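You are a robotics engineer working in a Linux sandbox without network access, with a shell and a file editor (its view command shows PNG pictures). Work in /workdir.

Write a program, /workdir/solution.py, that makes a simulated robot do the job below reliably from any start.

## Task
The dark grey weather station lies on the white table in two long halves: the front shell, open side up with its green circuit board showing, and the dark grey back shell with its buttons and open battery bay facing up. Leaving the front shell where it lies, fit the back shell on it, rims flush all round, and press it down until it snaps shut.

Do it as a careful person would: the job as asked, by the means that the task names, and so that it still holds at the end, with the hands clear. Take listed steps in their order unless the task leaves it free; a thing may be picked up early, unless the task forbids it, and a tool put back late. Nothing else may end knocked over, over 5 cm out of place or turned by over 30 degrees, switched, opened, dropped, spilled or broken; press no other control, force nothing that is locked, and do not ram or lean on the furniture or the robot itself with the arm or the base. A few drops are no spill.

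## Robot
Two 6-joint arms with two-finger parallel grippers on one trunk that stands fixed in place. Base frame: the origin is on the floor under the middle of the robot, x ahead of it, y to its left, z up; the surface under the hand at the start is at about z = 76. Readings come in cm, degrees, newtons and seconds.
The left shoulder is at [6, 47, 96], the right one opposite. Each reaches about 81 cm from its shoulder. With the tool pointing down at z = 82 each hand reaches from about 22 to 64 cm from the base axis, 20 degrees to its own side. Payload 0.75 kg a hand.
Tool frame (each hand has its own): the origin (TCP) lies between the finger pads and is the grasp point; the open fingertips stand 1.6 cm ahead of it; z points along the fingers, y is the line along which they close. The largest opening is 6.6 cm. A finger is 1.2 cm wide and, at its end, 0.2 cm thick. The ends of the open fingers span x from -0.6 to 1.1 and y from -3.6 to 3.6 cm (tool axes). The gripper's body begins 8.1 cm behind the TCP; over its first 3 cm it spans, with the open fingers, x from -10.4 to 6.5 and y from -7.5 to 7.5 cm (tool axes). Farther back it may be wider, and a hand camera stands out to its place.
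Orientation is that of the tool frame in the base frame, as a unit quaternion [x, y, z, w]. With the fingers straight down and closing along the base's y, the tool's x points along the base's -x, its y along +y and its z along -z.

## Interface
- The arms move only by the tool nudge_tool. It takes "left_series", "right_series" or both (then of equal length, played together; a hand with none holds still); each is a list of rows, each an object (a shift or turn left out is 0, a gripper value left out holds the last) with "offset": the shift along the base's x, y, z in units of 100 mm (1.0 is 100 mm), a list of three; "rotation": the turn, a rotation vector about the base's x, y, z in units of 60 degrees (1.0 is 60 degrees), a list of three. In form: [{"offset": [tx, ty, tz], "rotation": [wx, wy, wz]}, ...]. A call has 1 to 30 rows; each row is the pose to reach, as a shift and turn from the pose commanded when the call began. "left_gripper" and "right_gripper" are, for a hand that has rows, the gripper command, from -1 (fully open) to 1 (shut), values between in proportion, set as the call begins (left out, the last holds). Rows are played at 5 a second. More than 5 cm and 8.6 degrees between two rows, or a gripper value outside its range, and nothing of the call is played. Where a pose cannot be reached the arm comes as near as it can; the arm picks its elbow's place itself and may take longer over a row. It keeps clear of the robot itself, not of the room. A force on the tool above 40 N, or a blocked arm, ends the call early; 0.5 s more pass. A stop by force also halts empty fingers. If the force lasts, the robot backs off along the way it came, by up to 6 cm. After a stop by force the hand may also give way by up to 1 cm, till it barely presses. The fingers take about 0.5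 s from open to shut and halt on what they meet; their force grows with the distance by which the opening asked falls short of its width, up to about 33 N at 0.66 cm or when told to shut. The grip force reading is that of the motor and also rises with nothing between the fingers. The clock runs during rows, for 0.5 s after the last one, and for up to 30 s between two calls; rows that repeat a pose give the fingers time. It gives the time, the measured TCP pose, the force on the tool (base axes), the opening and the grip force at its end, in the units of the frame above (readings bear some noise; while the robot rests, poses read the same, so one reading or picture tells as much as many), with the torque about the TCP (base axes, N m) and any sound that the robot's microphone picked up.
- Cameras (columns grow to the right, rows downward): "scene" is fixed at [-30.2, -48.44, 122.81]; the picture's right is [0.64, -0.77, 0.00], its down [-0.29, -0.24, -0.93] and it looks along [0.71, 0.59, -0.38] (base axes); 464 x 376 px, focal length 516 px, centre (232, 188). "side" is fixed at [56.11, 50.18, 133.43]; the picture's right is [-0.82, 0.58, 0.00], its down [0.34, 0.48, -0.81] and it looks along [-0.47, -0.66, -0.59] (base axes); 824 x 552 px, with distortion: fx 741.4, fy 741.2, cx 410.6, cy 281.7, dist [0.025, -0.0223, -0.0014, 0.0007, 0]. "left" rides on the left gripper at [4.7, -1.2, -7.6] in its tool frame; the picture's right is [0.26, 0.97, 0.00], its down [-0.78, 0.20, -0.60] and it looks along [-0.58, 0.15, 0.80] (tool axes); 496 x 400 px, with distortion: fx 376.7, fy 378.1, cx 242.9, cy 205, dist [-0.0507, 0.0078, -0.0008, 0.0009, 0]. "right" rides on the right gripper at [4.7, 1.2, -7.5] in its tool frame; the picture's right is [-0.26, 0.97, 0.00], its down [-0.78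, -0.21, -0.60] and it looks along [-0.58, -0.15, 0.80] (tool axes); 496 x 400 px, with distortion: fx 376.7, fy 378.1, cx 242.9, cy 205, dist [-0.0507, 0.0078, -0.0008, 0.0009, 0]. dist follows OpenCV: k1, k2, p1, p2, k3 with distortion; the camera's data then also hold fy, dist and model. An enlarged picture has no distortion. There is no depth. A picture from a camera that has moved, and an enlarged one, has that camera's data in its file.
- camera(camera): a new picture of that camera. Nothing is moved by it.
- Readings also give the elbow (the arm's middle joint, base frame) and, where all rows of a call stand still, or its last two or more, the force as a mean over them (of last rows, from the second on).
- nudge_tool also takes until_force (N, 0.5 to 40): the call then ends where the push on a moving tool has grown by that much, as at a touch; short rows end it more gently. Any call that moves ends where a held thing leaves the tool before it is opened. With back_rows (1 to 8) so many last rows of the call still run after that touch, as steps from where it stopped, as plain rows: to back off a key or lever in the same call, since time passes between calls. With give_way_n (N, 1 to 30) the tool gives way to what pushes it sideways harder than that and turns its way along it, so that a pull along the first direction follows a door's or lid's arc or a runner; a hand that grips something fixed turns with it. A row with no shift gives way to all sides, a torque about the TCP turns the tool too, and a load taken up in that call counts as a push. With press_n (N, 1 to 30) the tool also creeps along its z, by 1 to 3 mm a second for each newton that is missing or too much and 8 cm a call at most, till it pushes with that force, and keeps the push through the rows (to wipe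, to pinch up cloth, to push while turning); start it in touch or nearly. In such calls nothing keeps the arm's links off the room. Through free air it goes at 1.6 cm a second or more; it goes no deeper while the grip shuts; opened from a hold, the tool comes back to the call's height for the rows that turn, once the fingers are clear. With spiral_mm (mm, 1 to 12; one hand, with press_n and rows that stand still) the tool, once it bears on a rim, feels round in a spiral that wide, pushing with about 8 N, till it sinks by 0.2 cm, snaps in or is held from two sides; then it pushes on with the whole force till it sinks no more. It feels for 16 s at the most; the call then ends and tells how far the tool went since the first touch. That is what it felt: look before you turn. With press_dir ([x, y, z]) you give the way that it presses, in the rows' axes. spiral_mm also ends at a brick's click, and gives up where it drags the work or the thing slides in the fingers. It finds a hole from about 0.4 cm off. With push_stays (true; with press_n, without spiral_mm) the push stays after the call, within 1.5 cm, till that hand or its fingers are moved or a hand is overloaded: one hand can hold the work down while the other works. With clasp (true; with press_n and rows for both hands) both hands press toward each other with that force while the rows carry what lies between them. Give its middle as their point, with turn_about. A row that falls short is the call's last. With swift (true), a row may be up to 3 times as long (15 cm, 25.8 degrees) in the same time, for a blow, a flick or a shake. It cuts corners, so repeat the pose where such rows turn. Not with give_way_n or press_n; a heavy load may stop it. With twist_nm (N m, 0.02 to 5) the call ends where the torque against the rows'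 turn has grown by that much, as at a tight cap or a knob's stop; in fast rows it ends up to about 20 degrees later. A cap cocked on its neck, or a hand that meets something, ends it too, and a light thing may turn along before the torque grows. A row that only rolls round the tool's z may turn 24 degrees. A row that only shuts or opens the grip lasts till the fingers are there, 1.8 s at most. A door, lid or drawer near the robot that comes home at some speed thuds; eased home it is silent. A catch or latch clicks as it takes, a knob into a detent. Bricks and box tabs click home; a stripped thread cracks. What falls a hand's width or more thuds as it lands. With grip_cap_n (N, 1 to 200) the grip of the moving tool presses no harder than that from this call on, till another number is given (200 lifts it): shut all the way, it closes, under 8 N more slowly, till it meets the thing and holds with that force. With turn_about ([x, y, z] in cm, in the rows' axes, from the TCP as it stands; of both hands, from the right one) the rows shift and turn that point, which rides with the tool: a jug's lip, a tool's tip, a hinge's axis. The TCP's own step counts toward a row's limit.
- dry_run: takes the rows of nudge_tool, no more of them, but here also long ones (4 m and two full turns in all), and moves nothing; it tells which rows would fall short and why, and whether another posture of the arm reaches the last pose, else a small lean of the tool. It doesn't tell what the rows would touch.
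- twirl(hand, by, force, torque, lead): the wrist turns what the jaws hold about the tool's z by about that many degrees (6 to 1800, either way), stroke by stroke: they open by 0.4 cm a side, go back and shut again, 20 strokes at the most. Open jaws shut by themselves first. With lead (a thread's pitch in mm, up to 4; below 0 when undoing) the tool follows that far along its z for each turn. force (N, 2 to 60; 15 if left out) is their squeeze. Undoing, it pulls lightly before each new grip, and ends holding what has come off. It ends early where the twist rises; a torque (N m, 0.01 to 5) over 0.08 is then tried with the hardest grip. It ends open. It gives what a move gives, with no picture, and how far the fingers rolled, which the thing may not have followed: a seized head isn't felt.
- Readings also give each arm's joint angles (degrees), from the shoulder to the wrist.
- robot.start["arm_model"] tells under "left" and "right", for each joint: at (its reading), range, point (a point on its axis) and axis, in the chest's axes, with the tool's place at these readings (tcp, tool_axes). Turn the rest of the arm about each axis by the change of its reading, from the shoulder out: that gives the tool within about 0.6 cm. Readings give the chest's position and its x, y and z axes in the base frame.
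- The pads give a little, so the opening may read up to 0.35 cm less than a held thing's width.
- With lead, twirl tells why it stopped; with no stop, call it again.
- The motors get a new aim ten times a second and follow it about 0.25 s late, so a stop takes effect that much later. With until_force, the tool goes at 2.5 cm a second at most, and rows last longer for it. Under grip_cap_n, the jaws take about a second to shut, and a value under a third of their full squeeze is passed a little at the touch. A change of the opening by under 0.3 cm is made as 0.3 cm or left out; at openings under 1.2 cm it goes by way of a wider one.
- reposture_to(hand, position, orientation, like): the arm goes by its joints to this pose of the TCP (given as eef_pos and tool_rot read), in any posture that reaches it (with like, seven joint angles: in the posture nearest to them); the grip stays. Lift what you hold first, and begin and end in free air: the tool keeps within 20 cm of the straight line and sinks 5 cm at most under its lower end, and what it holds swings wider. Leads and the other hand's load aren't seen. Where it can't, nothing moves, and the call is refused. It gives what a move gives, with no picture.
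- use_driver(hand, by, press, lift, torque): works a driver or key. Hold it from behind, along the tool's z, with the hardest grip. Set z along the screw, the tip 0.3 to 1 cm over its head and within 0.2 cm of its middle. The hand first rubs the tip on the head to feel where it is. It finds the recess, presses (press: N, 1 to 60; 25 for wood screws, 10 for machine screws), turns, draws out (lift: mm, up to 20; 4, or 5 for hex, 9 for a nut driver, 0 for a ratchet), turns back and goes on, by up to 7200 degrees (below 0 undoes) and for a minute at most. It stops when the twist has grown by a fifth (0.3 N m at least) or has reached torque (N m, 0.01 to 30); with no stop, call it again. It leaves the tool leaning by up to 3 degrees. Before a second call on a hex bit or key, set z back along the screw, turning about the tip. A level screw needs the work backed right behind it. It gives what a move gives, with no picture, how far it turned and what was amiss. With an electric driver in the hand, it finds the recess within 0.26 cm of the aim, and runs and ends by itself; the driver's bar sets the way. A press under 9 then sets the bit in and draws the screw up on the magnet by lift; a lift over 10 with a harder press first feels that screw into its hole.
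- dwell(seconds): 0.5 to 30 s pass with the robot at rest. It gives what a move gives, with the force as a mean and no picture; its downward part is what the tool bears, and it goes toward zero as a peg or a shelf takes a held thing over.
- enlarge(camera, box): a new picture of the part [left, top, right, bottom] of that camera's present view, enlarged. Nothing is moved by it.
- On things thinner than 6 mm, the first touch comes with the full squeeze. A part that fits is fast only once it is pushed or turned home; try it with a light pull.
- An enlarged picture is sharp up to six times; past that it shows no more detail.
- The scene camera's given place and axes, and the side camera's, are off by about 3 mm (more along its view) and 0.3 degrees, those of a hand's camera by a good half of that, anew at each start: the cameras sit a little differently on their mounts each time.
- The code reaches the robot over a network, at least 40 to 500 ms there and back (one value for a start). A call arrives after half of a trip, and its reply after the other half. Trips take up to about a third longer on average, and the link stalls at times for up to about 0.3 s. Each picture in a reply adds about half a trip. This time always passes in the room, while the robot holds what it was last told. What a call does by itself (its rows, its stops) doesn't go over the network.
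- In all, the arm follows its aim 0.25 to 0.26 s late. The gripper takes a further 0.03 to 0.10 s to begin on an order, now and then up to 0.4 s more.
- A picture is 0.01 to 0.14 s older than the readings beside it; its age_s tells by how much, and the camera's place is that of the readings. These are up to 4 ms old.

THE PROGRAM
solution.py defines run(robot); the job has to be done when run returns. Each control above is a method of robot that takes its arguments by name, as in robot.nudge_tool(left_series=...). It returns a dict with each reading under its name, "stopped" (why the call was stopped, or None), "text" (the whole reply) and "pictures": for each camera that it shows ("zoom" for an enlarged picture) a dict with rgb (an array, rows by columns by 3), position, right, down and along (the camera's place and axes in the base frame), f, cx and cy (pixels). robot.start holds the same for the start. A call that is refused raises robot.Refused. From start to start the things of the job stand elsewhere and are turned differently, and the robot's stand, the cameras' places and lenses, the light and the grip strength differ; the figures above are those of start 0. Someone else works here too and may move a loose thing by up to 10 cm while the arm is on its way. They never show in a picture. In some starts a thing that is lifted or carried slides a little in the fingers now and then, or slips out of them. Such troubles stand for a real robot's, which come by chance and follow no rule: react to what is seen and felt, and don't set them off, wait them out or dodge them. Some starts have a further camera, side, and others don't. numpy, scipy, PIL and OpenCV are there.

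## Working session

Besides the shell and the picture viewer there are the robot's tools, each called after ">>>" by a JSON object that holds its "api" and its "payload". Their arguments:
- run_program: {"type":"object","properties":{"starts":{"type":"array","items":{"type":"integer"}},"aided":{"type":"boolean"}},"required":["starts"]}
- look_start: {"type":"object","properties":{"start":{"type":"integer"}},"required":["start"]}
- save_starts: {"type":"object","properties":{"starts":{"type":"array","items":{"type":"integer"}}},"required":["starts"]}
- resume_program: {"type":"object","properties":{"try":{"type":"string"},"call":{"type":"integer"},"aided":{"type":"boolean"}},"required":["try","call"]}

Start 0 reads:
t: 0.0
left_eef_pos: [33.75, 10.83, 102.48]
left_tool_rot: [0.001, 1.0, 0.005, -0.004]
left_force: [0.9, -0.3, -0.6]
left_ft_torque: [-0.04, 0.01, 0.02]
left_grip_width: 6.6
left_gripper_force: 0.1
left_joint angles: [52.5, 20.0, 0.0, 69.5, 0.0, 91.3, 52.4]
left_elbow: [15.61, 34.41, 122.21]
right_eef_pos: [36.93, -19.7, 100.53]
right_tool_rot: [0.0, 1.0, -0.005, -0.004]
right_force: [-0.3, -0.4, -0.3]
right_ft_torque: [0.04, -0.04, -0.01]
right_grip_width: 6.6
right_gripper_force: 0.0
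right_joint angles: [41.5, 11.3, 0.0, 85.9, -0.1, 83.6, 41.4]
right_elbow: [14.8, -39.2, 124.19]
chest position: [0.01, 0.02, 95.99]
chest axes: [[1.0, -0.0002, 0.0], [0.0002, 1.0, 0.0], [0.0, 0.0, 1.0]]
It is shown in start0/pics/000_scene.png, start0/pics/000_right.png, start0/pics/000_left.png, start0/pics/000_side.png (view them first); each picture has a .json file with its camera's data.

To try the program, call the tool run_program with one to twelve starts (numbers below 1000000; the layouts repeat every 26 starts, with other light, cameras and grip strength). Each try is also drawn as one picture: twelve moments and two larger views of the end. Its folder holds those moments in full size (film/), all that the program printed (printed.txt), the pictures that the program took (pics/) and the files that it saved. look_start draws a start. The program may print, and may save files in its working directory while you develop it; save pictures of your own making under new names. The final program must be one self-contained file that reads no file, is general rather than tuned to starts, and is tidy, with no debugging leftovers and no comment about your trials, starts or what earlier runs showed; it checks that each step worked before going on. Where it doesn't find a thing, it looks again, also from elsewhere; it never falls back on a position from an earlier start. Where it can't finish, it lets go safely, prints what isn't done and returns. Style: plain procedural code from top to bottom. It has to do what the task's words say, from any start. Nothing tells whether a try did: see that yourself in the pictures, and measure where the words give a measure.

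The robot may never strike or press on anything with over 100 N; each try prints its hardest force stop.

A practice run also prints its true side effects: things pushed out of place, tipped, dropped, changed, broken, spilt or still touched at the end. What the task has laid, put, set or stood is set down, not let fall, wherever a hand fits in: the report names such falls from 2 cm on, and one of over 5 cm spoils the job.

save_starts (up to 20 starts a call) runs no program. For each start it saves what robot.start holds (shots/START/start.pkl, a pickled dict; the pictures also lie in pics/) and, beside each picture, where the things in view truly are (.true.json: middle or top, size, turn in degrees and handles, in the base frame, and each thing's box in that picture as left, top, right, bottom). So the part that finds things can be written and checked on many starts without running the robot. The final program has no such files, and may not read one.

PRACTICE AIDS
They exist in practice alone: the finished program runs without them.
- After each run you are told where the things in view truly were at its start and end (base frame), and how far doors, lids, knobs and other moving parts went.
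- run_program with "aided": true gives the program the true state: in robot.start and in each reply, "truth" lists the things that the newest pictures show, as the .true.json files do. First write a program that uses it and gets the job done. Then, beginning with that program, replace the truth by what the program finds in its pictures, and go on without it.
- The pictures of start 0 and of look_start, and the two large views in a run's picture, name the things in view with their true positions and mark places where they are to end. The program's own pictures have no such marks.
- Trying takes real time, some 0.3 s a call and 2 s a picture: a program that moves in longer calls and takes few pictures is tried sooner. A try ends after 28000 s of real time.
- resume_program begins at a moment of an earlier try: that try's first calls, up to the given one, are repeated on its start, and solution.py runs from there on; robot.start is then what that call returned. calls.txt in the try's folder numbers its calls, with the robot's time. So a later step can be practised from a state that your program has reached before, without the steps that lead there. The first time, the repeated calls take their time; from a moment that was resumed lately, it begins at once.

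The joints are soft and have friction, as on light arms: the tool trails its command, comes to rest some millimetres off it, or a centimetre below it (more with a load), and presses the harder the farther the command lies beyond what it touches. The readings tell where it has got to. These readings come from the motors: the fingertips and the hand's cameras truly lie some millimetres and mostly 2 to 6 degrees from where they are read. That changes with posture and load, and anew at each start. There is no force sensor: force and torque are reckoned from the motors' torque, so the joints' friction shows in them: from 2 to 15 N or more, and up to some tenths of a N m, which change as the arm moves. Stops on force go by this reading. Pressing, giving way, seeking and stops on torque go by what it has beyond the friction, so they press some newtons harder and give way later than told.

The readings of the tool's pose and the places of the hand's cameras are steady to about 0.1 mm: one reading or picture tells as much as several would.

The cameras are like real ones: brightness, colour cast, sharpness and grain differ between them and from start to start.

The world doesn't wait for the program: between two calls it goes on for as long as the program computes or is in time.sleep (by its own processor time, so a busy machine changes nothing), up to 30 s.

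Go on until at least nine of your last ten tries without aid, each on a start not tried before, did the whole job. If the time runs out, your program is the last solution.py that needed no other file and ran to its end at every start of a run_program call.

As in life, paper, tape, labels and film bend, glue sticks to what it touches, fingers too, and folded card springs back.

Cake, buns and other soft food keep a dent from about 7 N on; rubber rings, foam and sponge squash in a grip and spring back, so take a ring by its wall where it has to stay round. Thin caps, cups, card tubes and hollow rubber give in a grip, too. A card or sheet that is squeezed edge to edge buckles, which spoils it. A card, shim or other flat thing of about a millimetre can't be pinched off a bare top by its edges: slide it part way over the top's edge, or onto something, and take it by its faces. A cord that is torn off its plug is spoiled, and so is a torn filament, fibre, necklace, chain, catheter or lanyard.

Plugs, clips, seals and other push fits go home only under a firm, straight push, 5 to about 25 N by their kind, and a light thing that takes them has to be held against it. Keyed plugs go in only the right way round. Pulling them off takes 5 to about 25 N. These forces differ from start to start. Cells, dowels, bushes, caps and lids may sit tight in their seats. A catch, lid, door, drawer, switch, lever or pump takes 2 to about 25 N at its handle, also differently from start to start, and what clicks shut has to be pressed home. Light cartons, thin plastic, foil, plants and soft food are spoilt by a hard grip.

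```bash
cd /workdir; ls -laR . | head -50; cat start0/pics/*.json; nproc; python3 -V
```

```text
.:
total 16
drwxr-xr-x  4 agent agent 4096 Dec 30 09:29 .
drwxr-xr-x 22 root  root  4096 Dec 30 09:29 ..
drwxr-xr-x  2 agent agent 4096 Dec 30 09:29 pics
drwxr-xr-x  3 agent agent 4096 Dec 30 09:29 start0

./pics:
total 8
drwxr-xr-x 2 agent agent 4096 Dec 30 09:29 .
drwxr-xr-x 4 agent agent 4096 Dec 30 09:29 ..

./start0:
total 12
drwxr-xr-x 3 agent agent 4096 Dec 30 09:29 .
drwxr-xr-x 4 agent agent 4096 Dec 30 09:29 ..
drwxr-xr-x 2 agent agent 4096 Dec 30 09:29 pics

./start0/pics:
total 1484
drwxr-xr-x 2 agent agent   4096 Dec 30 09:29 .
drwxr-xr-x 3 agent agent   4096 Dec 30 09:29 ..
-rw-r--r-- 1 agent agent    272 Jan  1  1970 000_left.json
-rw-r--r-- 1 agent agent 270600 Jan  1  1970 000_left.png
-rw-r--r-- 1 agent agent    278 Jan  1  1970 000_right.json
-rw-r--r-- 1 agent agent 281601 Jan  1  1970 000_right.png
-rw-r--r-- 1 agent agent    194 Jan  1  1970 000_scene.json
-rw-r--r-- 1 agent agent 277143 Jan  1  1970 000_scene.png
-rw-r--r-- 1 agent agent    274 Jan  1  1970 000_side.json
-rw-r--r-- 1 agent agent 658584 Jan  1  1970 000_side.png
{"position": [29.15, 9.63, 110.1], "right": [-0.2538, 0.9672, 0.0122], "down": [0.781, 0.1975, 0.5924], "along": [0.5706, 0.1599, -0.8056], "f": 376.7, "cx": 242.9, "cy": 205.0, "fy": 378.1, "dist": [-0.0507, 0.0078, -0.0008, 0.0009, 0], "model": "radial", "age_s": 0.111}{"position": [32.21, -18.34, 108.15], "right": [0.2555, 0.9668, -0.0124], "down": [0.7807, -0.1987, 0.5924], "along": [0.5703, -0.1612, -0.8055], "f": 376.7, "cx": 242.9, "cy": 205.0, "fy": 378.1, "dist": [-0.0507, 0.0078, -0.0008, 0.0009, 0], "model": "radial", "age_s": 0.129}{"position": [-30.2, -48.44, 122.81], "right": [0.6377, -0.7703, 0.0], "down": [-0.2924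, -0.242, -0.9252], "along": [0.7127, 0.59, -0.3796], "f": 516.5, "cx": 232.0, "cy": 188.0, "age_s": 0.098}{"position": [56.11, 50.18, 133.43], "right": [-0.8169, 0.5767, 0.0], "down": [0.3386, 0.4796, -0.8095], "along": [-0.4669, -0.6613, -0.5871], "f": 741.4, "cx": 410.6, "cy": 281.7, "fy": 741.2, "dist": [0.025, -0.0223, -0.0014, 0.0007, 0], "model": "radial", "age_s": 0.117}2
Python 3.13.15
```

View /workdir/start0/pics/000_scene.png

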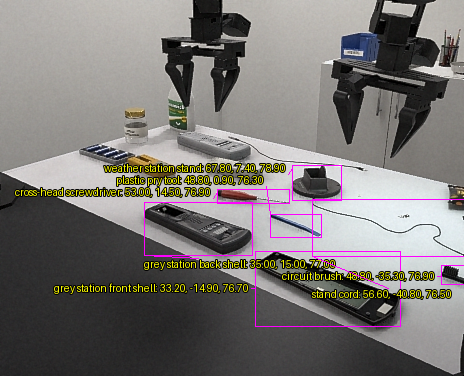

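View /workdir/start0/pics/000_right.png

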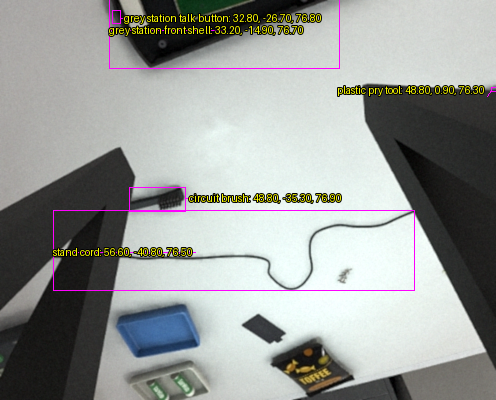

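View /workdir/start0/pics/000_left.png

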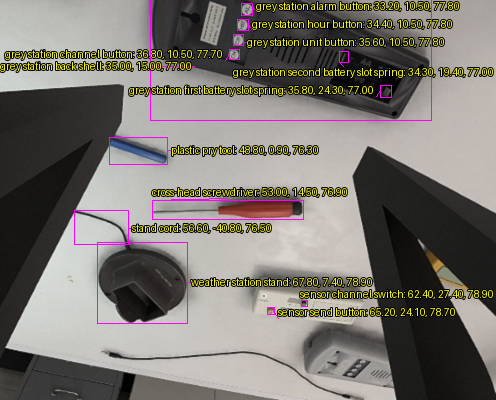

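View /workdir/start0/pics/000_side.png

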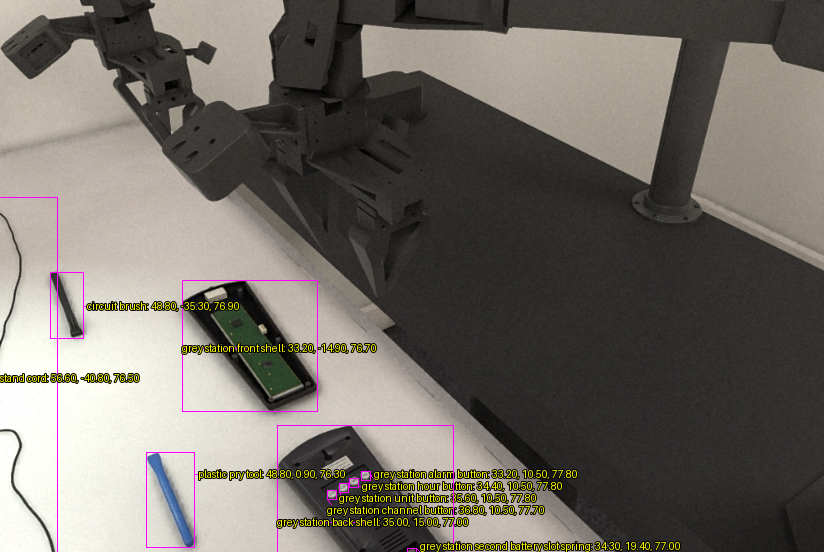

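>>> {"api": "save_starts", "payload": {"starts": [0,1,2,3,4,5,6,7,8,9,10,11,12,13,14,15,16,17,18,19]}}

```text
shots/0: start.pkl, pics/000_scene.true.json, pics/000_right.true.json, pics/000_left.true.json, pics/000_side.true.json
shots/1: start.pkl, pics/000_scene.true.json, pics/000_right.true.json, pics/000_left.true.json, pics/000_side.true.json
shots/2: start.pkl, pics/000_scene.true.json, pics/000_right.true.json, pics/000_left.true.json, pics/000_side.true.json
shots/3: start.pkl, pics/000_scene.true.json, pics/000_right.true.json, pics/000_left.true.json, pics/000_side.true.json
shots/4: start.pkl, pics/000_scene.true.json, pics/000_right.true.json, pics/000_left.true.json, pics/000_side.true.json
shots/5: start.pkl, pics/000_scene.true.json, pics/000_right.true.json, pics/000_left.true.json, pics/000_side.true.json
shots/6: start.pkl, pics/000_scene.true.json, pics/000_right.true.json, pics/000_left.true.json, pics/000_side.true.json
shots/7: start.pkl, pics/000_scene.true.json, pics/000_right.true.json, pics/000_left.true.json, pics/000_side.true.json
shots/8: start.pkl, pics/000_scene.true.json, pics/000_right.true.json, pics/000_left.true.json, pics/000_side.true.json
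shots/9: start.pkl, pics/000_scene.true.json, pics/000_right.true.json, pics/000_left.true.json, pics/000_side.true.json
shots/10: start.pkl, pics/000_scene.true.json, pics/000_right.true.json, pics/000_left.true.json, pics/000_side.true.json
shots/11: start.pkl, pics/000_scene.true.json, pics/000_right.true.json, pics/000_left.true.json, pics/000_side.true.json
shots/12: start.pkl, pics/000_scene.true.json, pics/000_right.true.json, pics/000_left.true.json, pics/000_side.true.json
shots/13: start.pkl, pics/000_scene.true.json, pics/000_right.true.json, pics/000_left.true.json, pics/000_side.true.json
shots/14: start.pkl, pics/000_scene.true.json, pics/000_right.true.json, pics/000_left.true.json, pics/000_side.true.json
shots/15: start.pkl, pics/000_scene.true.json, pics/000_right.true.json, pics/000_left.true.json, pics/000_side.true.json
shots/16: start.pkl, pics/000_scene.true.json, pics/000_right.true.json, pics/000_left.true.json, pics/000_side.true.json
shots/17: start.pkl, pics/000_scene.true.json, pics/000_right.true.json, pics/000_left.true.json, pics/000_side.true.json
shots/18: start.pkl, pics/000_scene.true.json, pics/000_right.true.json, pics/000_left.true.json, pics/000_side.true.json
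shots/19: start.pkl, pics/000_scene.true.json, pics/000_right.true.json, pics/000_left.true.json, pics/000_side.true.json
```

>>> {"api": "save_starts", "payload": {"starts": [20,21,22,23,24,25]}}

```text
shots/20: start.pkl, pics/000_scene.true.json, pics/000_right.true.json, pics/000_left.true.json, pics/000_side.true.json
shots/21: start.pkl, pics/000_scene.true.json, pics/000_right.true.json, pics/000_left.true.json, pics/000_side.true.json
shots/22: start.pkl, pics/000_scene.true.json, pics/000_right.true.json, pics/000_left.true.json, pics/000_side.true.json
shots/23: start.pkl, pics/000_scene.true.json, pics/000_right.true.json, pics/000_left.true.json, pics/000_side.true.json
shots/24: start.pkl, pics/000_scene.true.json, pics/000_right.true.json, pics/000_left.true.json, pics/000_side.true.json
shots/25: start.pkl, pics/000_scene.true.json, pics/000_right.true.json, pics/000_left.true.json, pics/000_side.true.json
```

```bash
cd /workdir; ls shots/0 shots/0/pics; cat shots/0/pics/000_side.true.json; echo; python3 -c "
import pickle
d=pickle.load(open('shots/0/start.pkl','rb'))
for k,v in d.items():
    if k!='pictures': print(k,':',v)
for k,v in d['pictures'].items(): print(k,{a:(b if a!='rgb' else b.shape) for a,b in v.items()})
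"
```

```text
shots/0:
pics
start.pkl

shots/0/pics:
000_left.json
000_left.png
000_left.true.json
000_right.json
000_right.png
000_right.true.json
000_scene.json
000_scene.png
000_scene.true.json
000_side.json
000_side.png
000_side.true.json
{"time_s": 0.0, "things": [{"name": "grey station front shell", "centre": [33.2, -14.9, 76.7], "size": [23.5, 8.5, 1.4], "yaw": -92.0, "tilt": 0, "foot_top_z": [76.0, 77.4], "box": [182, 280, 317, 411]}, {"name": "grey station alarm button", "centre": [33.2, 10.5, 77.8], "handles": [[33.2, 10.5, 77.9]], "moves": "slides", "axis": [-0.02, 0.0, -1.0], "now": -0.0, "shut_open": [0.0, 0.1], "box": [361, 471, 370, 480]}, {"name": "grey station hour button", "centre": [34.4, 10.5, 77.8], "handles": [[34.4, 10.5, 77.9]], "moves": "slides", "axis": [-0.02, 0.0, -1.0], "now": -0.0, "shut_open": [0.0, 0.1], "box": [349, 478, 358, 487]}, {"name": "grey station unit button", "centre": [35.6, 10.5, 77.8], "handles": [[35.6, 10.5, 77.9]], "moves": "slides", "axis": [-0.02, 0.0, -1.0], "now": -0.0, "shut_open": [0.0, 0.1], "box": [339, 483, 348, 492]}, {"name": "grey station channel button", "centre": [36.8, 10.5, 77.7], "handles": [[36.8, 10.5, 77.9]], "moves": "slides", "axis": [-0.02, 0.0, -1.0], "now": -0.0, "shut_open": [0.0, 0.1], "box": [327, 490, 336, 499]}, {"name": "grey station talk button", "centre": [32.8, -26.7, 76.8], "handles": [[32.8, -26.9, 76.8]], "moves": "slides", "axis": [0.03, 1.0, 0.0], "now": -0.0, "shut_open": [0.0, 0.1]}, {"name": "grey station back shell", "centre": [35.0, 15.0, 77.0], "size": [23.5, 8.5, 1.9], "yaw": -90.0, "tilt": 1, "foot_top_z": [76.0, 78.1], "box": [277, 425, 453, 563]}, {"name": "grey station second battery slot spring", "centre": [34.3, 19.4, 77.0], "moves": "slides", "axis": [0.0, -1.0, 0.0], "now":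 -0.0, "shut_open": [0.0, 0.2], "box": [407, 548, 416, 563]}, {"name": "grey station first battery slot spring", "centre": [35.8, 24.3, 77.0], "moves": "slides", "axis": [0.0, 1.0, 0.0], "now": -0.0, "shut_open": [0.0, 0.2]}, {"name": "circuit brush", "centre": [48.8, -35.3, 76.9], "size": [14.5, 1.3, 1.9], "yaw": 86.0, "tilt": 0, "foot_top_z": [76.0, 77.9], "box": [50, 272, 83, 338]}, {"name": "plastic pry tool", "centre": [48.8, 0.9, 76.3], "size": [12.2, 1.2, 0.7], "yaw": -94.0, "tilt": 0, "foot_top_z": [76.0, 76.7], "box": [146, 452, 194, 547]}, {"name": "cross-head screwdriver", "centre": [53.0, 14.5, 76.9], "size": [16.5, 1.8, 1.8], "yaw": -70.0, "tilt": 0, "foot_top_z": [76.0, 77.8]}, {"name": "stand cord", "centre": [56.6, -40.8, 76.5], "corners": [[62.0, 4.6, 76.4], [60.2, 3.7, 76.2], [58.0, -84.4, 85.1], [58.1, -84.4, 81.9]], "top_z": 85.1, "box": [-12, 197, 57, 563]}, {"name": "sensor channel switch", "centre": [62.4, 27.4, 78.9], "handles": [[62.4, 27.4, 78.9]], "moves": "slides", "axis": [0.14, -0.99, 0.0], "now": 0.0, "shut_open": [0.0, 1.6]}, {"name": "sensor send button", "centre": [65.2, 24.1, 78.7], "handles": [[65.2, 24.1, 78.8]], "moves": "slides", "axis": [0.0, 0.0, -1.0], "now": -0.0, "shut_open": [0.0, 0.1]}, {"name": "weather station stand", "centre": [67.8, 7.4, 78.9], "size": [11.3, 11.3, 5.8], "yaw": -134.0, "tilt": 0, "foot_top_z": [76.0, 81.8]}]}
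stopped : None
text : t: 0.0
left_eef_pos: [33.75, 10.83, 102.48]
left_tool_rot: [0.001, 1.0, 0.005, -0.004]
left_force: [0.9, -0.3, -0.6]
left_ft_torque: [-0.04, 0.01, 0.02]
left_grip_width: 6.6
left_gripper_force: 0.1
left_joint angles: [52.5, 20.0, 0.0, 69.5, 0.0, 91.3, 52.4]
left_elbow: [15.61, 34.41, 122.21]
right_eef_pos: [36.93, -19.7, 100.53]
right_tool_rot: [0.0, 1.0, -0.005, -0.004]
right_force: [-0.3, -0.4, -0.3]
right_ft_torque: [0.04, -0.04, -0.01]
right_grip_width: 6.6
right_gripper_force: 0.0
right_joint angles: [41.5, 11.3, 0.0, 85.9, -0.1, 83.6, 41.4]
right_elbow: [14.8, -39.2, 124.19]
chest position: [0.01, 0.02, 95.99]
chest axes: [[1.0, -0.0002, 0.0], [0.0002, 1.0, 0.0], [0.0, 0.0, 1.0]]
t : 0.0
left_eef_pos : [33.75, 10.83, 102.48]
left_tool_rot : [0.001, 1.0, 0.005, -0.004]
left_force : [0.9, -0.3, -0.6]
left_ft_torque : [-0.04, 0.01, 0.02]
left_grip_width : 6.6
left_gripper_force : 0.1
left_joint angles : [52.5, 20.0, 0.0, 69.5, 0.0, 91.3, 52.4]
left_elbow : [15.61, 34.41, 122.21]
right_eef_pos : [36.93, -19.7, 100.53]
right_tool_rot : [0.0, 1.0, -0.005, -0.004]
right_force : [-0.3, -0.4, -0.3]
right_ft_torque : [0.04, -0.04, -0.01]
right_grip_width : 6.6
right_gripper_force : 0.0
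right_joint angles : [41.5, 11.3, 0.0, 85.9, -0.1, 83.6, 41.4]
right_elbow : [14.8, -39.2, 124.19]
chest position : [0.01, 0.02, 95.99]
chest axes : [[1.0, -0.0002, 0.0], [0.0002, 1.0, 0.0], [0.0, 0.0, 1.0]]
arm_model : {'left': {'at': [52.54, 19.98, 0.0, 69.47, -0.04, 91.33, 52.39], 'range': [[-175.0, 175.0], [-104.0, 70.0], [0.0, 0.0], [2.0, 178.0], [-175.0, 175.0], [-105.0, 126.0], [-175.0, 175.0]], 'point': [[6.0, 47.0, -4.81], [6.0, 47.0, 0.0], [6.0, 47.0, 0.0], [15.64, 34.42, 26.16], [27.8, 18.55, 26.35], [33.89, 10.61, 26.45], [33.81, 10.73, 15.97]], 'axis': [[0.0, 0.0, -1.0], [0.7938, 0.6082, 0.0], [0.0, 0.0, 0.0], [0.7938, 0.6082, 0.0], [-0.6082, 0.7937, -0.0096], [0.7938, 0.6082, 0.0007], [0.0077, -0.0112, 0.9999]], 'slides': [False, False, False, False, False, False, False], 'tcp': [33.74, 10.83, 6.47], 'tool_axes': [[-1.0, 0.0018, 0.0069], [0.0019, 0.9999, 0.0112], [-0.0069, 0.0112, -0.9999]]}, 'right': {'at': [41.51, 11.32, 0.0, 85.86, -0.13, 83.56, 41.44], 'range': [[-175.0, 175.0], [-104.0, 70.0], [0.0, 0.0], [2.0, 178.0], [-175.0, 175.0], [-105.0, 126.0], [-175.0, 175.0]], 'point': [[6.0, -47.0, -4.8], [6.0, -47.0, 0.0], [6.0, -47.0, 0.0], [14.78, -39.23, 28.25], [29.64, -26.08, 25.75], [37.07, -19.5, 24.5], [36.99, -19.61, 14.03]], 'axis': [[0.0, 0.0, 1.0], [-0.6627, 0.7489, 0.0], [0.0, 0.0, 0.0], [-0.6627, 0.7489, 0.0], [0.743, 0.6575, -0.1249], [-0.6629, 0.7487, -0.0023], [-0.008, -0.0102, -0.9999]], 'slides': [False, False, False, False, False, False, False], 'tcp': [36.92, -19.71, 4.53], 'tool_axes': [[-1.0, -0.0007, 0.0073], [-0.0008, 0.9999, -0.0102], [-0.0072, -0.0102, -0.9999]]}}
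scene {'position': array([-30.2 , -48.44, 122.81]), 'right': array([ 0.6377, -0.7703,  0.    ]), 'down': array([-0.2924, -0.242 , -0.9252]), 'along': array([ 0.7127,  0.59  , -0.3796]), 'f': 516.5, 'cx': 232.0, 'cy': 188.0, 'age_s': 0.098, 'rgb': (376, 464, 3)}
right {'position': array([ 32.21, -18.34, 108.15]), 'right': array([ 0.2555,  0.9668, -0.0124]), 'down': array([ 0.7807, -0.1987,  0.5924]), 'along': array([ 0.5703, -0.1612, -0.8055]), 'f': 376.7, 'cx': 242.9, 'cy': 205.0, 'fy': 378.1, 'dist': array([-0.0507,  0.0078, -0.0008,  0.0009,  0.    ]), 'model': 'radial', 'age_s': 0.129, 'rgb': (400, 496, 3)}
left {'position': array([ 29.15,   9.63, 110.1 ]), 'right': array([-0.2538,  0.9672,  0.0122]), 'down': array([0.781 , 0.1975, 0.5924]), 'along': array([ 0.5706,  0.1599, -0.8056]), 'f': 376.7, 'cx': 242.9, 'cy': 205.0, 'fy': 378.1, 'dist': array([-0.0507,  0.0078, -0.0008,  0.0009,  0.    ]), 'model': 'radial', 'age_s': 0.111, 'rgb': (400, 496, 3)}
side {'position': array([ 56.11,  50.18, 133.43]), 'right': array([-0.8169,  0.5767,  0.    ]), 'down': array([ 0.3386,  0.4796, -0.8095]), 'along': array([-0.4669, -0.6613, -0.5871]), 'f': 741.4, 'cx': 410.6, 'cy': 281.7, 'fy': 741.2, 'dist': array([ 0.025 , -0.0223, -0.0014,  0.0007,  0.    ]), 'model': 'radial', 'age_s': 0.117, 'rgb': (552, 824, 3)}
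```

```bash
cd /workdir; cat > tab.py <<'E'
import pickle,json,glob
for s in range(26):
    d=pickle.load(open(f'shots/{s}/start.pkl','rb'))
    th={}
    for f in glob.glob(f'shots/{s}/pics/*.true.json'):
        for t in json.load(open(f))['things']: th[t['name']]=t
    out=[]
    for n,t in th.items():
        if 'shell' in n: out.append((n,t['centre'],t['size'],t['yaw'],t['tilt']))
    print(s,list(d['pictures'].keys())[3:],d['left_eef_pos'],d['right_eef_pos'],d['chest position'])
    for o in sorted(out): print('    ',o)
E
python3 tab.py
```

```text
0 ['side'] [33.75, 10.83, 102.48] [36.93, -19.7, 100.53] [0.01, 0.02, 95.99]
     ('grey station back shell', [35.0, 15.0, 77.0], [23.5, 8.5, 1.9], -90.0, 1)
     ('grey station front shell', [33.2, -14.9, 76.7], [23.5, 8.5, 1.4], -92.0, 0)
1 ['side'] [35.39, 22.34, 100.32] [33.99, -9.73, 100.57] [-0.02, -0.02, 96.01]
     ('grey station back shell', [40.0, 20.0, 77.0], [23.5, 8.5, 1.9], -90.0, 1)
     ('grey station front shell', [40.4, -14.0, 76.7], [23.5, 8.5, 1.4], -99.0, 0)
2 ['side'] [32.97, 12.93, 104.45] [40.36, -21.64, 96.49] [-0.0, 0.01, 96.0]
     ('grey station back shell', [35.0, 15.0, 77.0], [23.5, 8.5, 1.9], -90.0, 1)
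     ('grey station front shell', [35.7, -19.2, 76.7], [23.5, 8.5, 1.4], -89.0, 0)
3 ['side'] [33.07, 12.86, 104.96] [31.2, -16.79, 105.96] [-0.01, 0.01, 96.01]
     ('grey station back shell', [35.0, 15.0, 77.0], [23.5, 8.5, 1.9], -90.0, 1)
     ('grey station front shell', [36.7, -15.4, 76.7], [23.5, 8.5, 1.4], -91.0, 0)
4 ['side'] [32.56, 13.87, 101.22] [36.74, -19.99, 104.7] [0.01, 0.01, 95.99]
     ('grey station back shell', [35.0, 15.0, 77.0], [23.5, 8.5, 1.9], -90.0, 1)
     ('grey station front shell', [33.5, -14.3, 76.7], [23.5, 8.5, 1.4], -89.0, 0)
5 ['side'] [39.3, 14.19, 97.68] [31.74, -15.67, 104.62] [0.01, 0.01, 96.0]
     ('grey station back shell', [35.0, 15.0, 77.0], [23.5, 8.5, 1.9], -90.0, 1)
     ('grey station front shell', [34.6, -16.5, 76.7], [23.5, 8.5, 1.4], -98.0, 0)
6 ['side'] [32.24, 14.65, 101.05] [31.42, -16.26, 104.2] [0.0, -0.01, 96.0]
     ('grey station back shell', [35.0, 15.0, 77.0], [23.5, 8.5, 1.9], -90.0, 1)
     ('grey station front shell', [36.6, -14.9, 76.7], [23.5, 8.5, 1.4], -91.0, 0)
7 ['side'] [33.58, 11.28, 97.73] [38.47, -16.43, 97.68] [-0.02, -0.02, 95.99]
     ('grey station back shell', [35.0, 15.0, 77.0], [23.5, 8.5, 1.9], -90.0, 1)
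     ('grey station front shell', [36.7, -16.2, 76.7], [23.5, 8.5, 1.4], -82.0, 0)
8 ['side'] [40.14, 11.61, 96.77] [37.72, -17.92, 97.42] [0.0, -0.02, 96.01]
     ('grey station back shell', [35.0, 15.0, 77.0], [23.5, 8.5, 1.9], -90.0, 1)
     ('grey station front shell', [33.8, -16.5, 76.7], [23.5, 8.5, 1.4], -92.0, 0)
9 ['side'] [43.46, 25.29, 95.15] [39.05, -14.71, 97.91] [-0.01, -0.0, 95.99]
     ('grey station back shell', [35.0, 20.0, 77.0], [23.5, 8.5, 1.9], -90.0, 1)
     ('grey station front shell', [35.6, -12.8, 76.7], [23.5, 8.5, 1.4], -90.0, 0)
10 ['side'] [39.14, 14.7, 97.89] [35.82, -21.62, 105.78] [0.0, 0.0, 95.99]
     ('grey station back shell', [35.0, 15.0, 77.0], [23.5, 8.5, 1.9], -90.0, 1)
     ('grey station front shell', [35.8, -16.9, 76.7], [23.5, 8.5, 1.4], -94.0, 0)
11 ['side'] [33.13, 12.59, 98.81] [40.96, -27.02, 100.17] [0.01, 0.0, 96.01]
     ('grey station back shell', [40.0, 10.0, 77.0], [23.5, 8.5, 1.9], -90.0, 1)
     ('grey station front shell', [41.1, -19.0, 76.7], [23.5, 8.5, 1.4], -100.0, 0)
12 ['side'] [37.13, 19.29, 102.24] [27.75, -8.44, 103.87] [0.0, -0.02, 95.99]
     ('grey station back shell', [35.0, 20.0, 77.0], [23.5, 8.5, 1.9], -90.0, 1)
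     ('grey station front shell', [34.8, -13.2, 76.7], [23.5, 8.5, 1.4], -89.0, 0)
13 ['side'] [37.74, 18.08, 99.93] [37.1, -19.21, 101.13] [-0.01, -0.01, 95.98]
     ('grey station back shell', [35.0, 15.0, 77.0], [23.5, 8.5, 1.9], -90.0, 1)
     ('grey station front shell', [36.6, -13.1, 76.7], [23.5, 8.5, 1.4], -86.0, 0)
14 ['side'] [37.5, 18.49, 97.66] [35.75, -67.38, 94.66] [0.02, 0.01, 96.0]
     ('grey station back shell', [45.0, 25.0, 77.0], [23.5, 8.5, 1.9], -90.0, 1)
     ('grey station front shell', [43.0, -10.9, 76.7], [23.5, 8.5, 1.4], -91.0, 0)
15 ['side'] [38.02, 17.38, 98.38] [33.23, -12.32, 102.63] [-0.01, -0.01, 95.99]
     ('grey station back shell', [35.0, 15.0, 77.0], [23.5, 8.5, 1.9], -90.0, 1)
     ('grey station front shell', [36.9, -14.8, 76.7], [23.5, 8.5, 1.4], -80.0, 0)
16 ['side'] [31.87, 15.49, 101.93] [36.93, -19.57, 98.82] [0.01, 0.0, 96.0]
     ('grey station back shell', [40.0, 15.0, 77.0], [23.5, 8.5, 1.9], -90.0, 1)
     ('grey station front shell', [39.6, -16.4, 76.7], [23.5, 8.5, 1.4], -98.0, 0)
17 ['side'] [27.69, 8.71, 105.75] [38.5, -16.24, 95.48] [0.02, 0.0, 96.02]
     ('grey station back shell', [35.0, 15.0, 77.0], [23.5, 8.5, 1.9], -90.0, 1)
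     ('grey station front shell', [36.7, -14.6, 76.7], [23.5, 8.5, 1.4], -94.0, 0)
18 ['side'] [33.06, 12.74, 99.63] [33.5, -11.43, 101.39] [-0.01, 0.01, 96.0]
     ('grey station back shell', [35.0, 15.0, 77.0], [23.5, 8.5, 1.9], -90.0, 1)
     ('grey station front shell', [33.2, -13.3, 76.7], [23.5, 8.5, 1.4], -94.0, 0)
19 ['side'] [32.56, 13.93, 101.57] [32.88, -13.06, 99.23] [-0.01, 0.01, 95.99]
     ('grey station back shell', [35.0, 15.0, 77.0], [23.5, 8.5, 1.9], -90.0, 1)
     ('grey station front shell', [35.4, -15.5, 76.7], [23.5, 8.5, 1.4], -85.0, 0)
20 ['side'] [32.91, 13.13, 101.34] [32.56, -13.92, 103.95] [-0.0, -0.01, 95.98]
     ('grey station back shell', [35.0, 15.0, 77.0], [23.5, 8.5, 1.9], -90.0, 1)
     ('grey station front shell', [36.7, -14.2, 76.7], [23.5, 8.5, 1.4], -84.0, 0)
21 ['side'] [33.01, 12.82, 105.26] [35.05, -22.81, 102.01] [-0.0, -0.0, 96.0]
     ('grey station back shell', [35.0, 10.0, 77.0], [23.5, 8.5, 1.9], -90.0, 1)
     ('grey station front shell', [37.0, -18.3, 76.7], [23.5, 8.5, 1.4], -99.0, 0)
22 ['side'] [37.73, 18.1, 95.69] [39.97, -12.17, 96.61] [0.0, 0.02, 96.0]
     ('grey station back shell', [35.0, 20.0, 77.0], [23.5, 8.5, 1.9], -90.0, 1)
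     ('grey station front shell', [35.4, -14.7, 76.7], [23.5, 8.5, 1.4], -84.0, 0)
23 ['side'] [39.34, 14.14, 95.07] [38.46, -16.38, 96.78] [-0.0, -0.0, 96.01]
     ('grey station back shell', [35.0, 15.0, 77.0], [23.5, 8.5, 1.9], -90.0, 1)
     ('grey station front shell', [33.7, -14.8, 76.7], [23.5, 8.5, 1.4], -92.0, 0)
24 ['side'] [36.04, 21.23, 104.62] [39.84, -12.39, 95.65] [0.01, -0.01, 95.99]
     ('grey station back shell', [40.0, 20.0, 77.0], [23.5, 8.5, 1.9], -90.0, 1)
     ('grey station front shell', [41.9, -11.4, 76.7], [23.5, 8.5, 1.4], -83.0, 0)
25 ['side'] [37.7, 17.98, 98.77] [34.07, -9.74, 103.47] [0.0, 0.01, 96.01]
     ('grey station back shell', [40.0, 20.0, 77.0], [23.5, 8.5, 1.9], -90.0, 1)
     ('grey station front shell', [38.1, -15.1, 76.7], [23.5, 8.5, 1.4], -89.0, 0)
```

```bash
cd /workdir; cat > mont.py <<'E'
import pickle,sys,numpy as np,cv2
def mont(cam,ss,cols,sc,out):
    ims=[]
    for s in ss:
        d=pickle.load(open(f'shots/{s}/start.pkl','rb'))
        im=d['pictures'][cam]['rgb'][:,:,::-1].copy()
        im=cv2.resize(im,(int(464*sc),int(376*sc)),interpolation=cv2.INTER_AREA)
        cv2.putText(im,str(s),(5,20),0,0.7,(0,0,255),2); ims.append(im)
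    while len(ims)%cols: ims.append(ims[0]*0)
    cv2.imwrite(out,np.vstack([np.hstack(ims[i:i+cols]) for i in range(0,len(ims),cols)]))
mont('scene',range(12),4,1,'m_scene.png')
mont('side',range(12),4,1,'m_side.png')
for s in range(26):
    d=pickle.load(open(f'shots/{s}/start.pkl','rb'))
    print(s,[(k,p['rgb'].shape[:2],p['f'],np.round(p['position']).tolist()) for k,p in d['pictures'].items() if k in('scene','side','left')])
E
python3 mont.py
```

```text
0 [('scene', (376, 464), 516.5, [-30.0, -48.0, 123.0]), ('left', (400, 496), 376.7, [29.0, 10.0, 110.0]), ('side', (552, 824), 741.4, [56.0, 50.0, 133.0])]
1 [('scene', (376, 464), 516.5, [107.0, -5.0, 106.0]), ('left', (400, 496), 376.7, [31.0, 21.0, 108.0]), ('side', (552, 824), 741.4, [66.0, 51.0, 137.0])]
2 [('scene', (376, 464), 516.5, [102.0, -15.0, 105.0]), ('left', (400, 496), 376.7, [28.0, 11.0, 112.0]), ('side', (552, 824), 741.4, [-24.0, -43.0, 140.0])]
3 [('scene', (376, 464), 516.5, [90.0, 34.0, 106.0]), ('left', (400, 496), 376.7, [28.0, 11.0, 113.0]), ('side', (552, 824), 741.4, [-27.0, -40.0, 134.0])]
4 [('scene', (376, 464), 516.5, [90.0, 16.0, 121.0]), ('left', (400, 496), 376.7, [28.0, 13.0, 109.0]), ('side', (552, 824), 741.4, [-20.0, -44.0, 139.0])]
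5 [('scene', (376, 464), 516.5, [122.0, 46.0, 115.0]), ('left', (400, 496), 376.7, [35.0, 13.0, 105.0]), ('side', (552, 824), 578.4, [65.0, -38.0, 149.0])]
6 [('scene', (376, 464), 516.5, [92.0, -32.0, 117.0]), ('left', (400, 496), 376.7, [27.0, 13.0, 109.0]), ('side', (552, 824), 741.4, [80.0, 29.0, 134.0])]
7 [('scene', (376, 464), 503.5, [90.0, 36.0, 107.0]), ('left', (400, 496), 376.7, [29.0, 10.0, 105.0]), ('side', (552, 824), 741.4, [-13.0, -48.0, 143.0])]
8 [('scene', (376, 464), 497.1, [83.0, -47.0, 117.0]), ('left', (400, 496), 376.7, [36.0, 10.0, 104.0]), ('side', (552, 824), 741.4, [-6.0, 39.0, 147.0])]
9 [('scene', (376, 464), 516.5, [-19.0, -58.0, 112.0]), ('left', (400, 496), 376.7, [39.0, 24.0, 103.0]), ('side', (552, 824), 741.4, [-5.0, 46.0, 145.0])]
10 [('scene', (376, 464), 516.5, [76.0, -62.0, 104.0]), ('left', (400, 496), 376.7, [35.0, 14.0, 106.0]), ('side', (552, 824), 741.4, [-22.0, -48.0, 134.0])]
11 [('scene', (376, 464), 516.5, [107.0, -12.0, 105.0]), ('left', (400, 496), 376.7, [29.0, 11.0, 106.0]), ('side', (552, 824), 741.4, [-21.0, -47.0, 132.0])]
12 [('scene', (376, 464), 516.5, [85.0, 38.0, 116.0]), ('left', (400, 496), 376.7, [32.0, 18.0, 110.0]), ('side', (552, 824), 741.4, [-5.0, 32.0, 154.0])]
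13 [('scene', (376, 464), 515.6, [88.0, -38.0, 118.0]), ('left', (400, 496), 376.7, [33.0, 17.0, 108.0]), ('side', (552, 824), 741.4, [-7.0, -41.0, 149.0])]
14 [('scene', (376, 464), 443.7, [-32.0, 41.0, 122.0]), ('left', (400, 496), 376.7, [33.0, 17.0, 105.0]), ('side', (552, 824), 741.4, [168.0, 1.0, 193.0])]
15 [('scene', (376, 464), 516.5, [128.0, -31.0, 131.0]), ('left', (400, 496), 376.7, [33.0, 16.0, 106.0]), ('side', (552, 824), 741.4, [-12.0, 49.0, 131.0])]
16 [('scene', (376, 464), 516.5, [115.0, 61.0, 121.0]), ('left', (400, 496), 376.7, [27.0, 14.0, 110.0]), ('side', (552, 824), 741.4, [79.0, 4.0, 150.0])]
17 [('scene', (376, 464), 516.5, [95.0, 10.0, 122.0]), ('left', (400, 496), 376.7, [23.0, 7.0, 113.0]), ('side', (552, 824), 741.4, [43.0, 53.0, 140.0])]
18 [('scene', (376, 464), 516.5, [96.0, -4.0, 110.0]), ('left', (400, 496), 376.7, [29.0, 11.0, 107.0]), ('side', (552, 824), 741.4, [-7.0, 44.0, 142.0])]
19 [('scene', (376, 464), 516.5, [73.0, 50.0, 116.0]), ('left', (400, 496), 376.7, [28.0, 13.0, 109.0]), ('side', (552, 824), 741.4, [-10.0, -33.0, 153.0])]
20 [('scene', (376, 464), 516.5, [54.0, 65.0, 105.0]), ('left', (400, 496), 376.7, [28.0, 12.0, 109.0]), ('side', (552, 824), 741.4, [65.0, 23.0, 152.0])]
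21 [('scene', (376, 464), 516.5, [95.0, 22.0, 112.0]), ('left', (400, 496), 376.7, [28.0, 12.0, 113.0]), ('side', (552, 824), 741.4, [90.0, -24.0, 183.0])]
22 [('scene', (376, 464), 516.5, [78.0, 95.0, 113.0]), ('left', (400, 496), 376.7, [33.0, 17.0, 103.0]), ('side', (552, 824), 741.4, [-10.0, -35.0, 153.0])]
23 [('scene', (376, 464), 516.5, [76.0, 45.0, 116.0]), ('left', (400, 496), 376.7, [35.0, 13.0, 103.0]), ('side', (552, 824), 741.4, [8.0, 36.0, 154.0])]
24 [('scene', (376, 464), 492.4, [66.0, -66.0, 112.0]), ('left', (400, 496), 376.7, [32.0, 20.0, 112.0]), ('side', (552, 824), 741.4, [84.0, 10.0, 147.0])]
25 [('scene', (376, 464), 512.3, [87.0, 43.0, 113.0]), ('left', (400, 496), 376.7, [33.0, 17.0, 106.0]), ('side', (552, 824), 741.4, [-19.0, -41.0, 140.0])]
```

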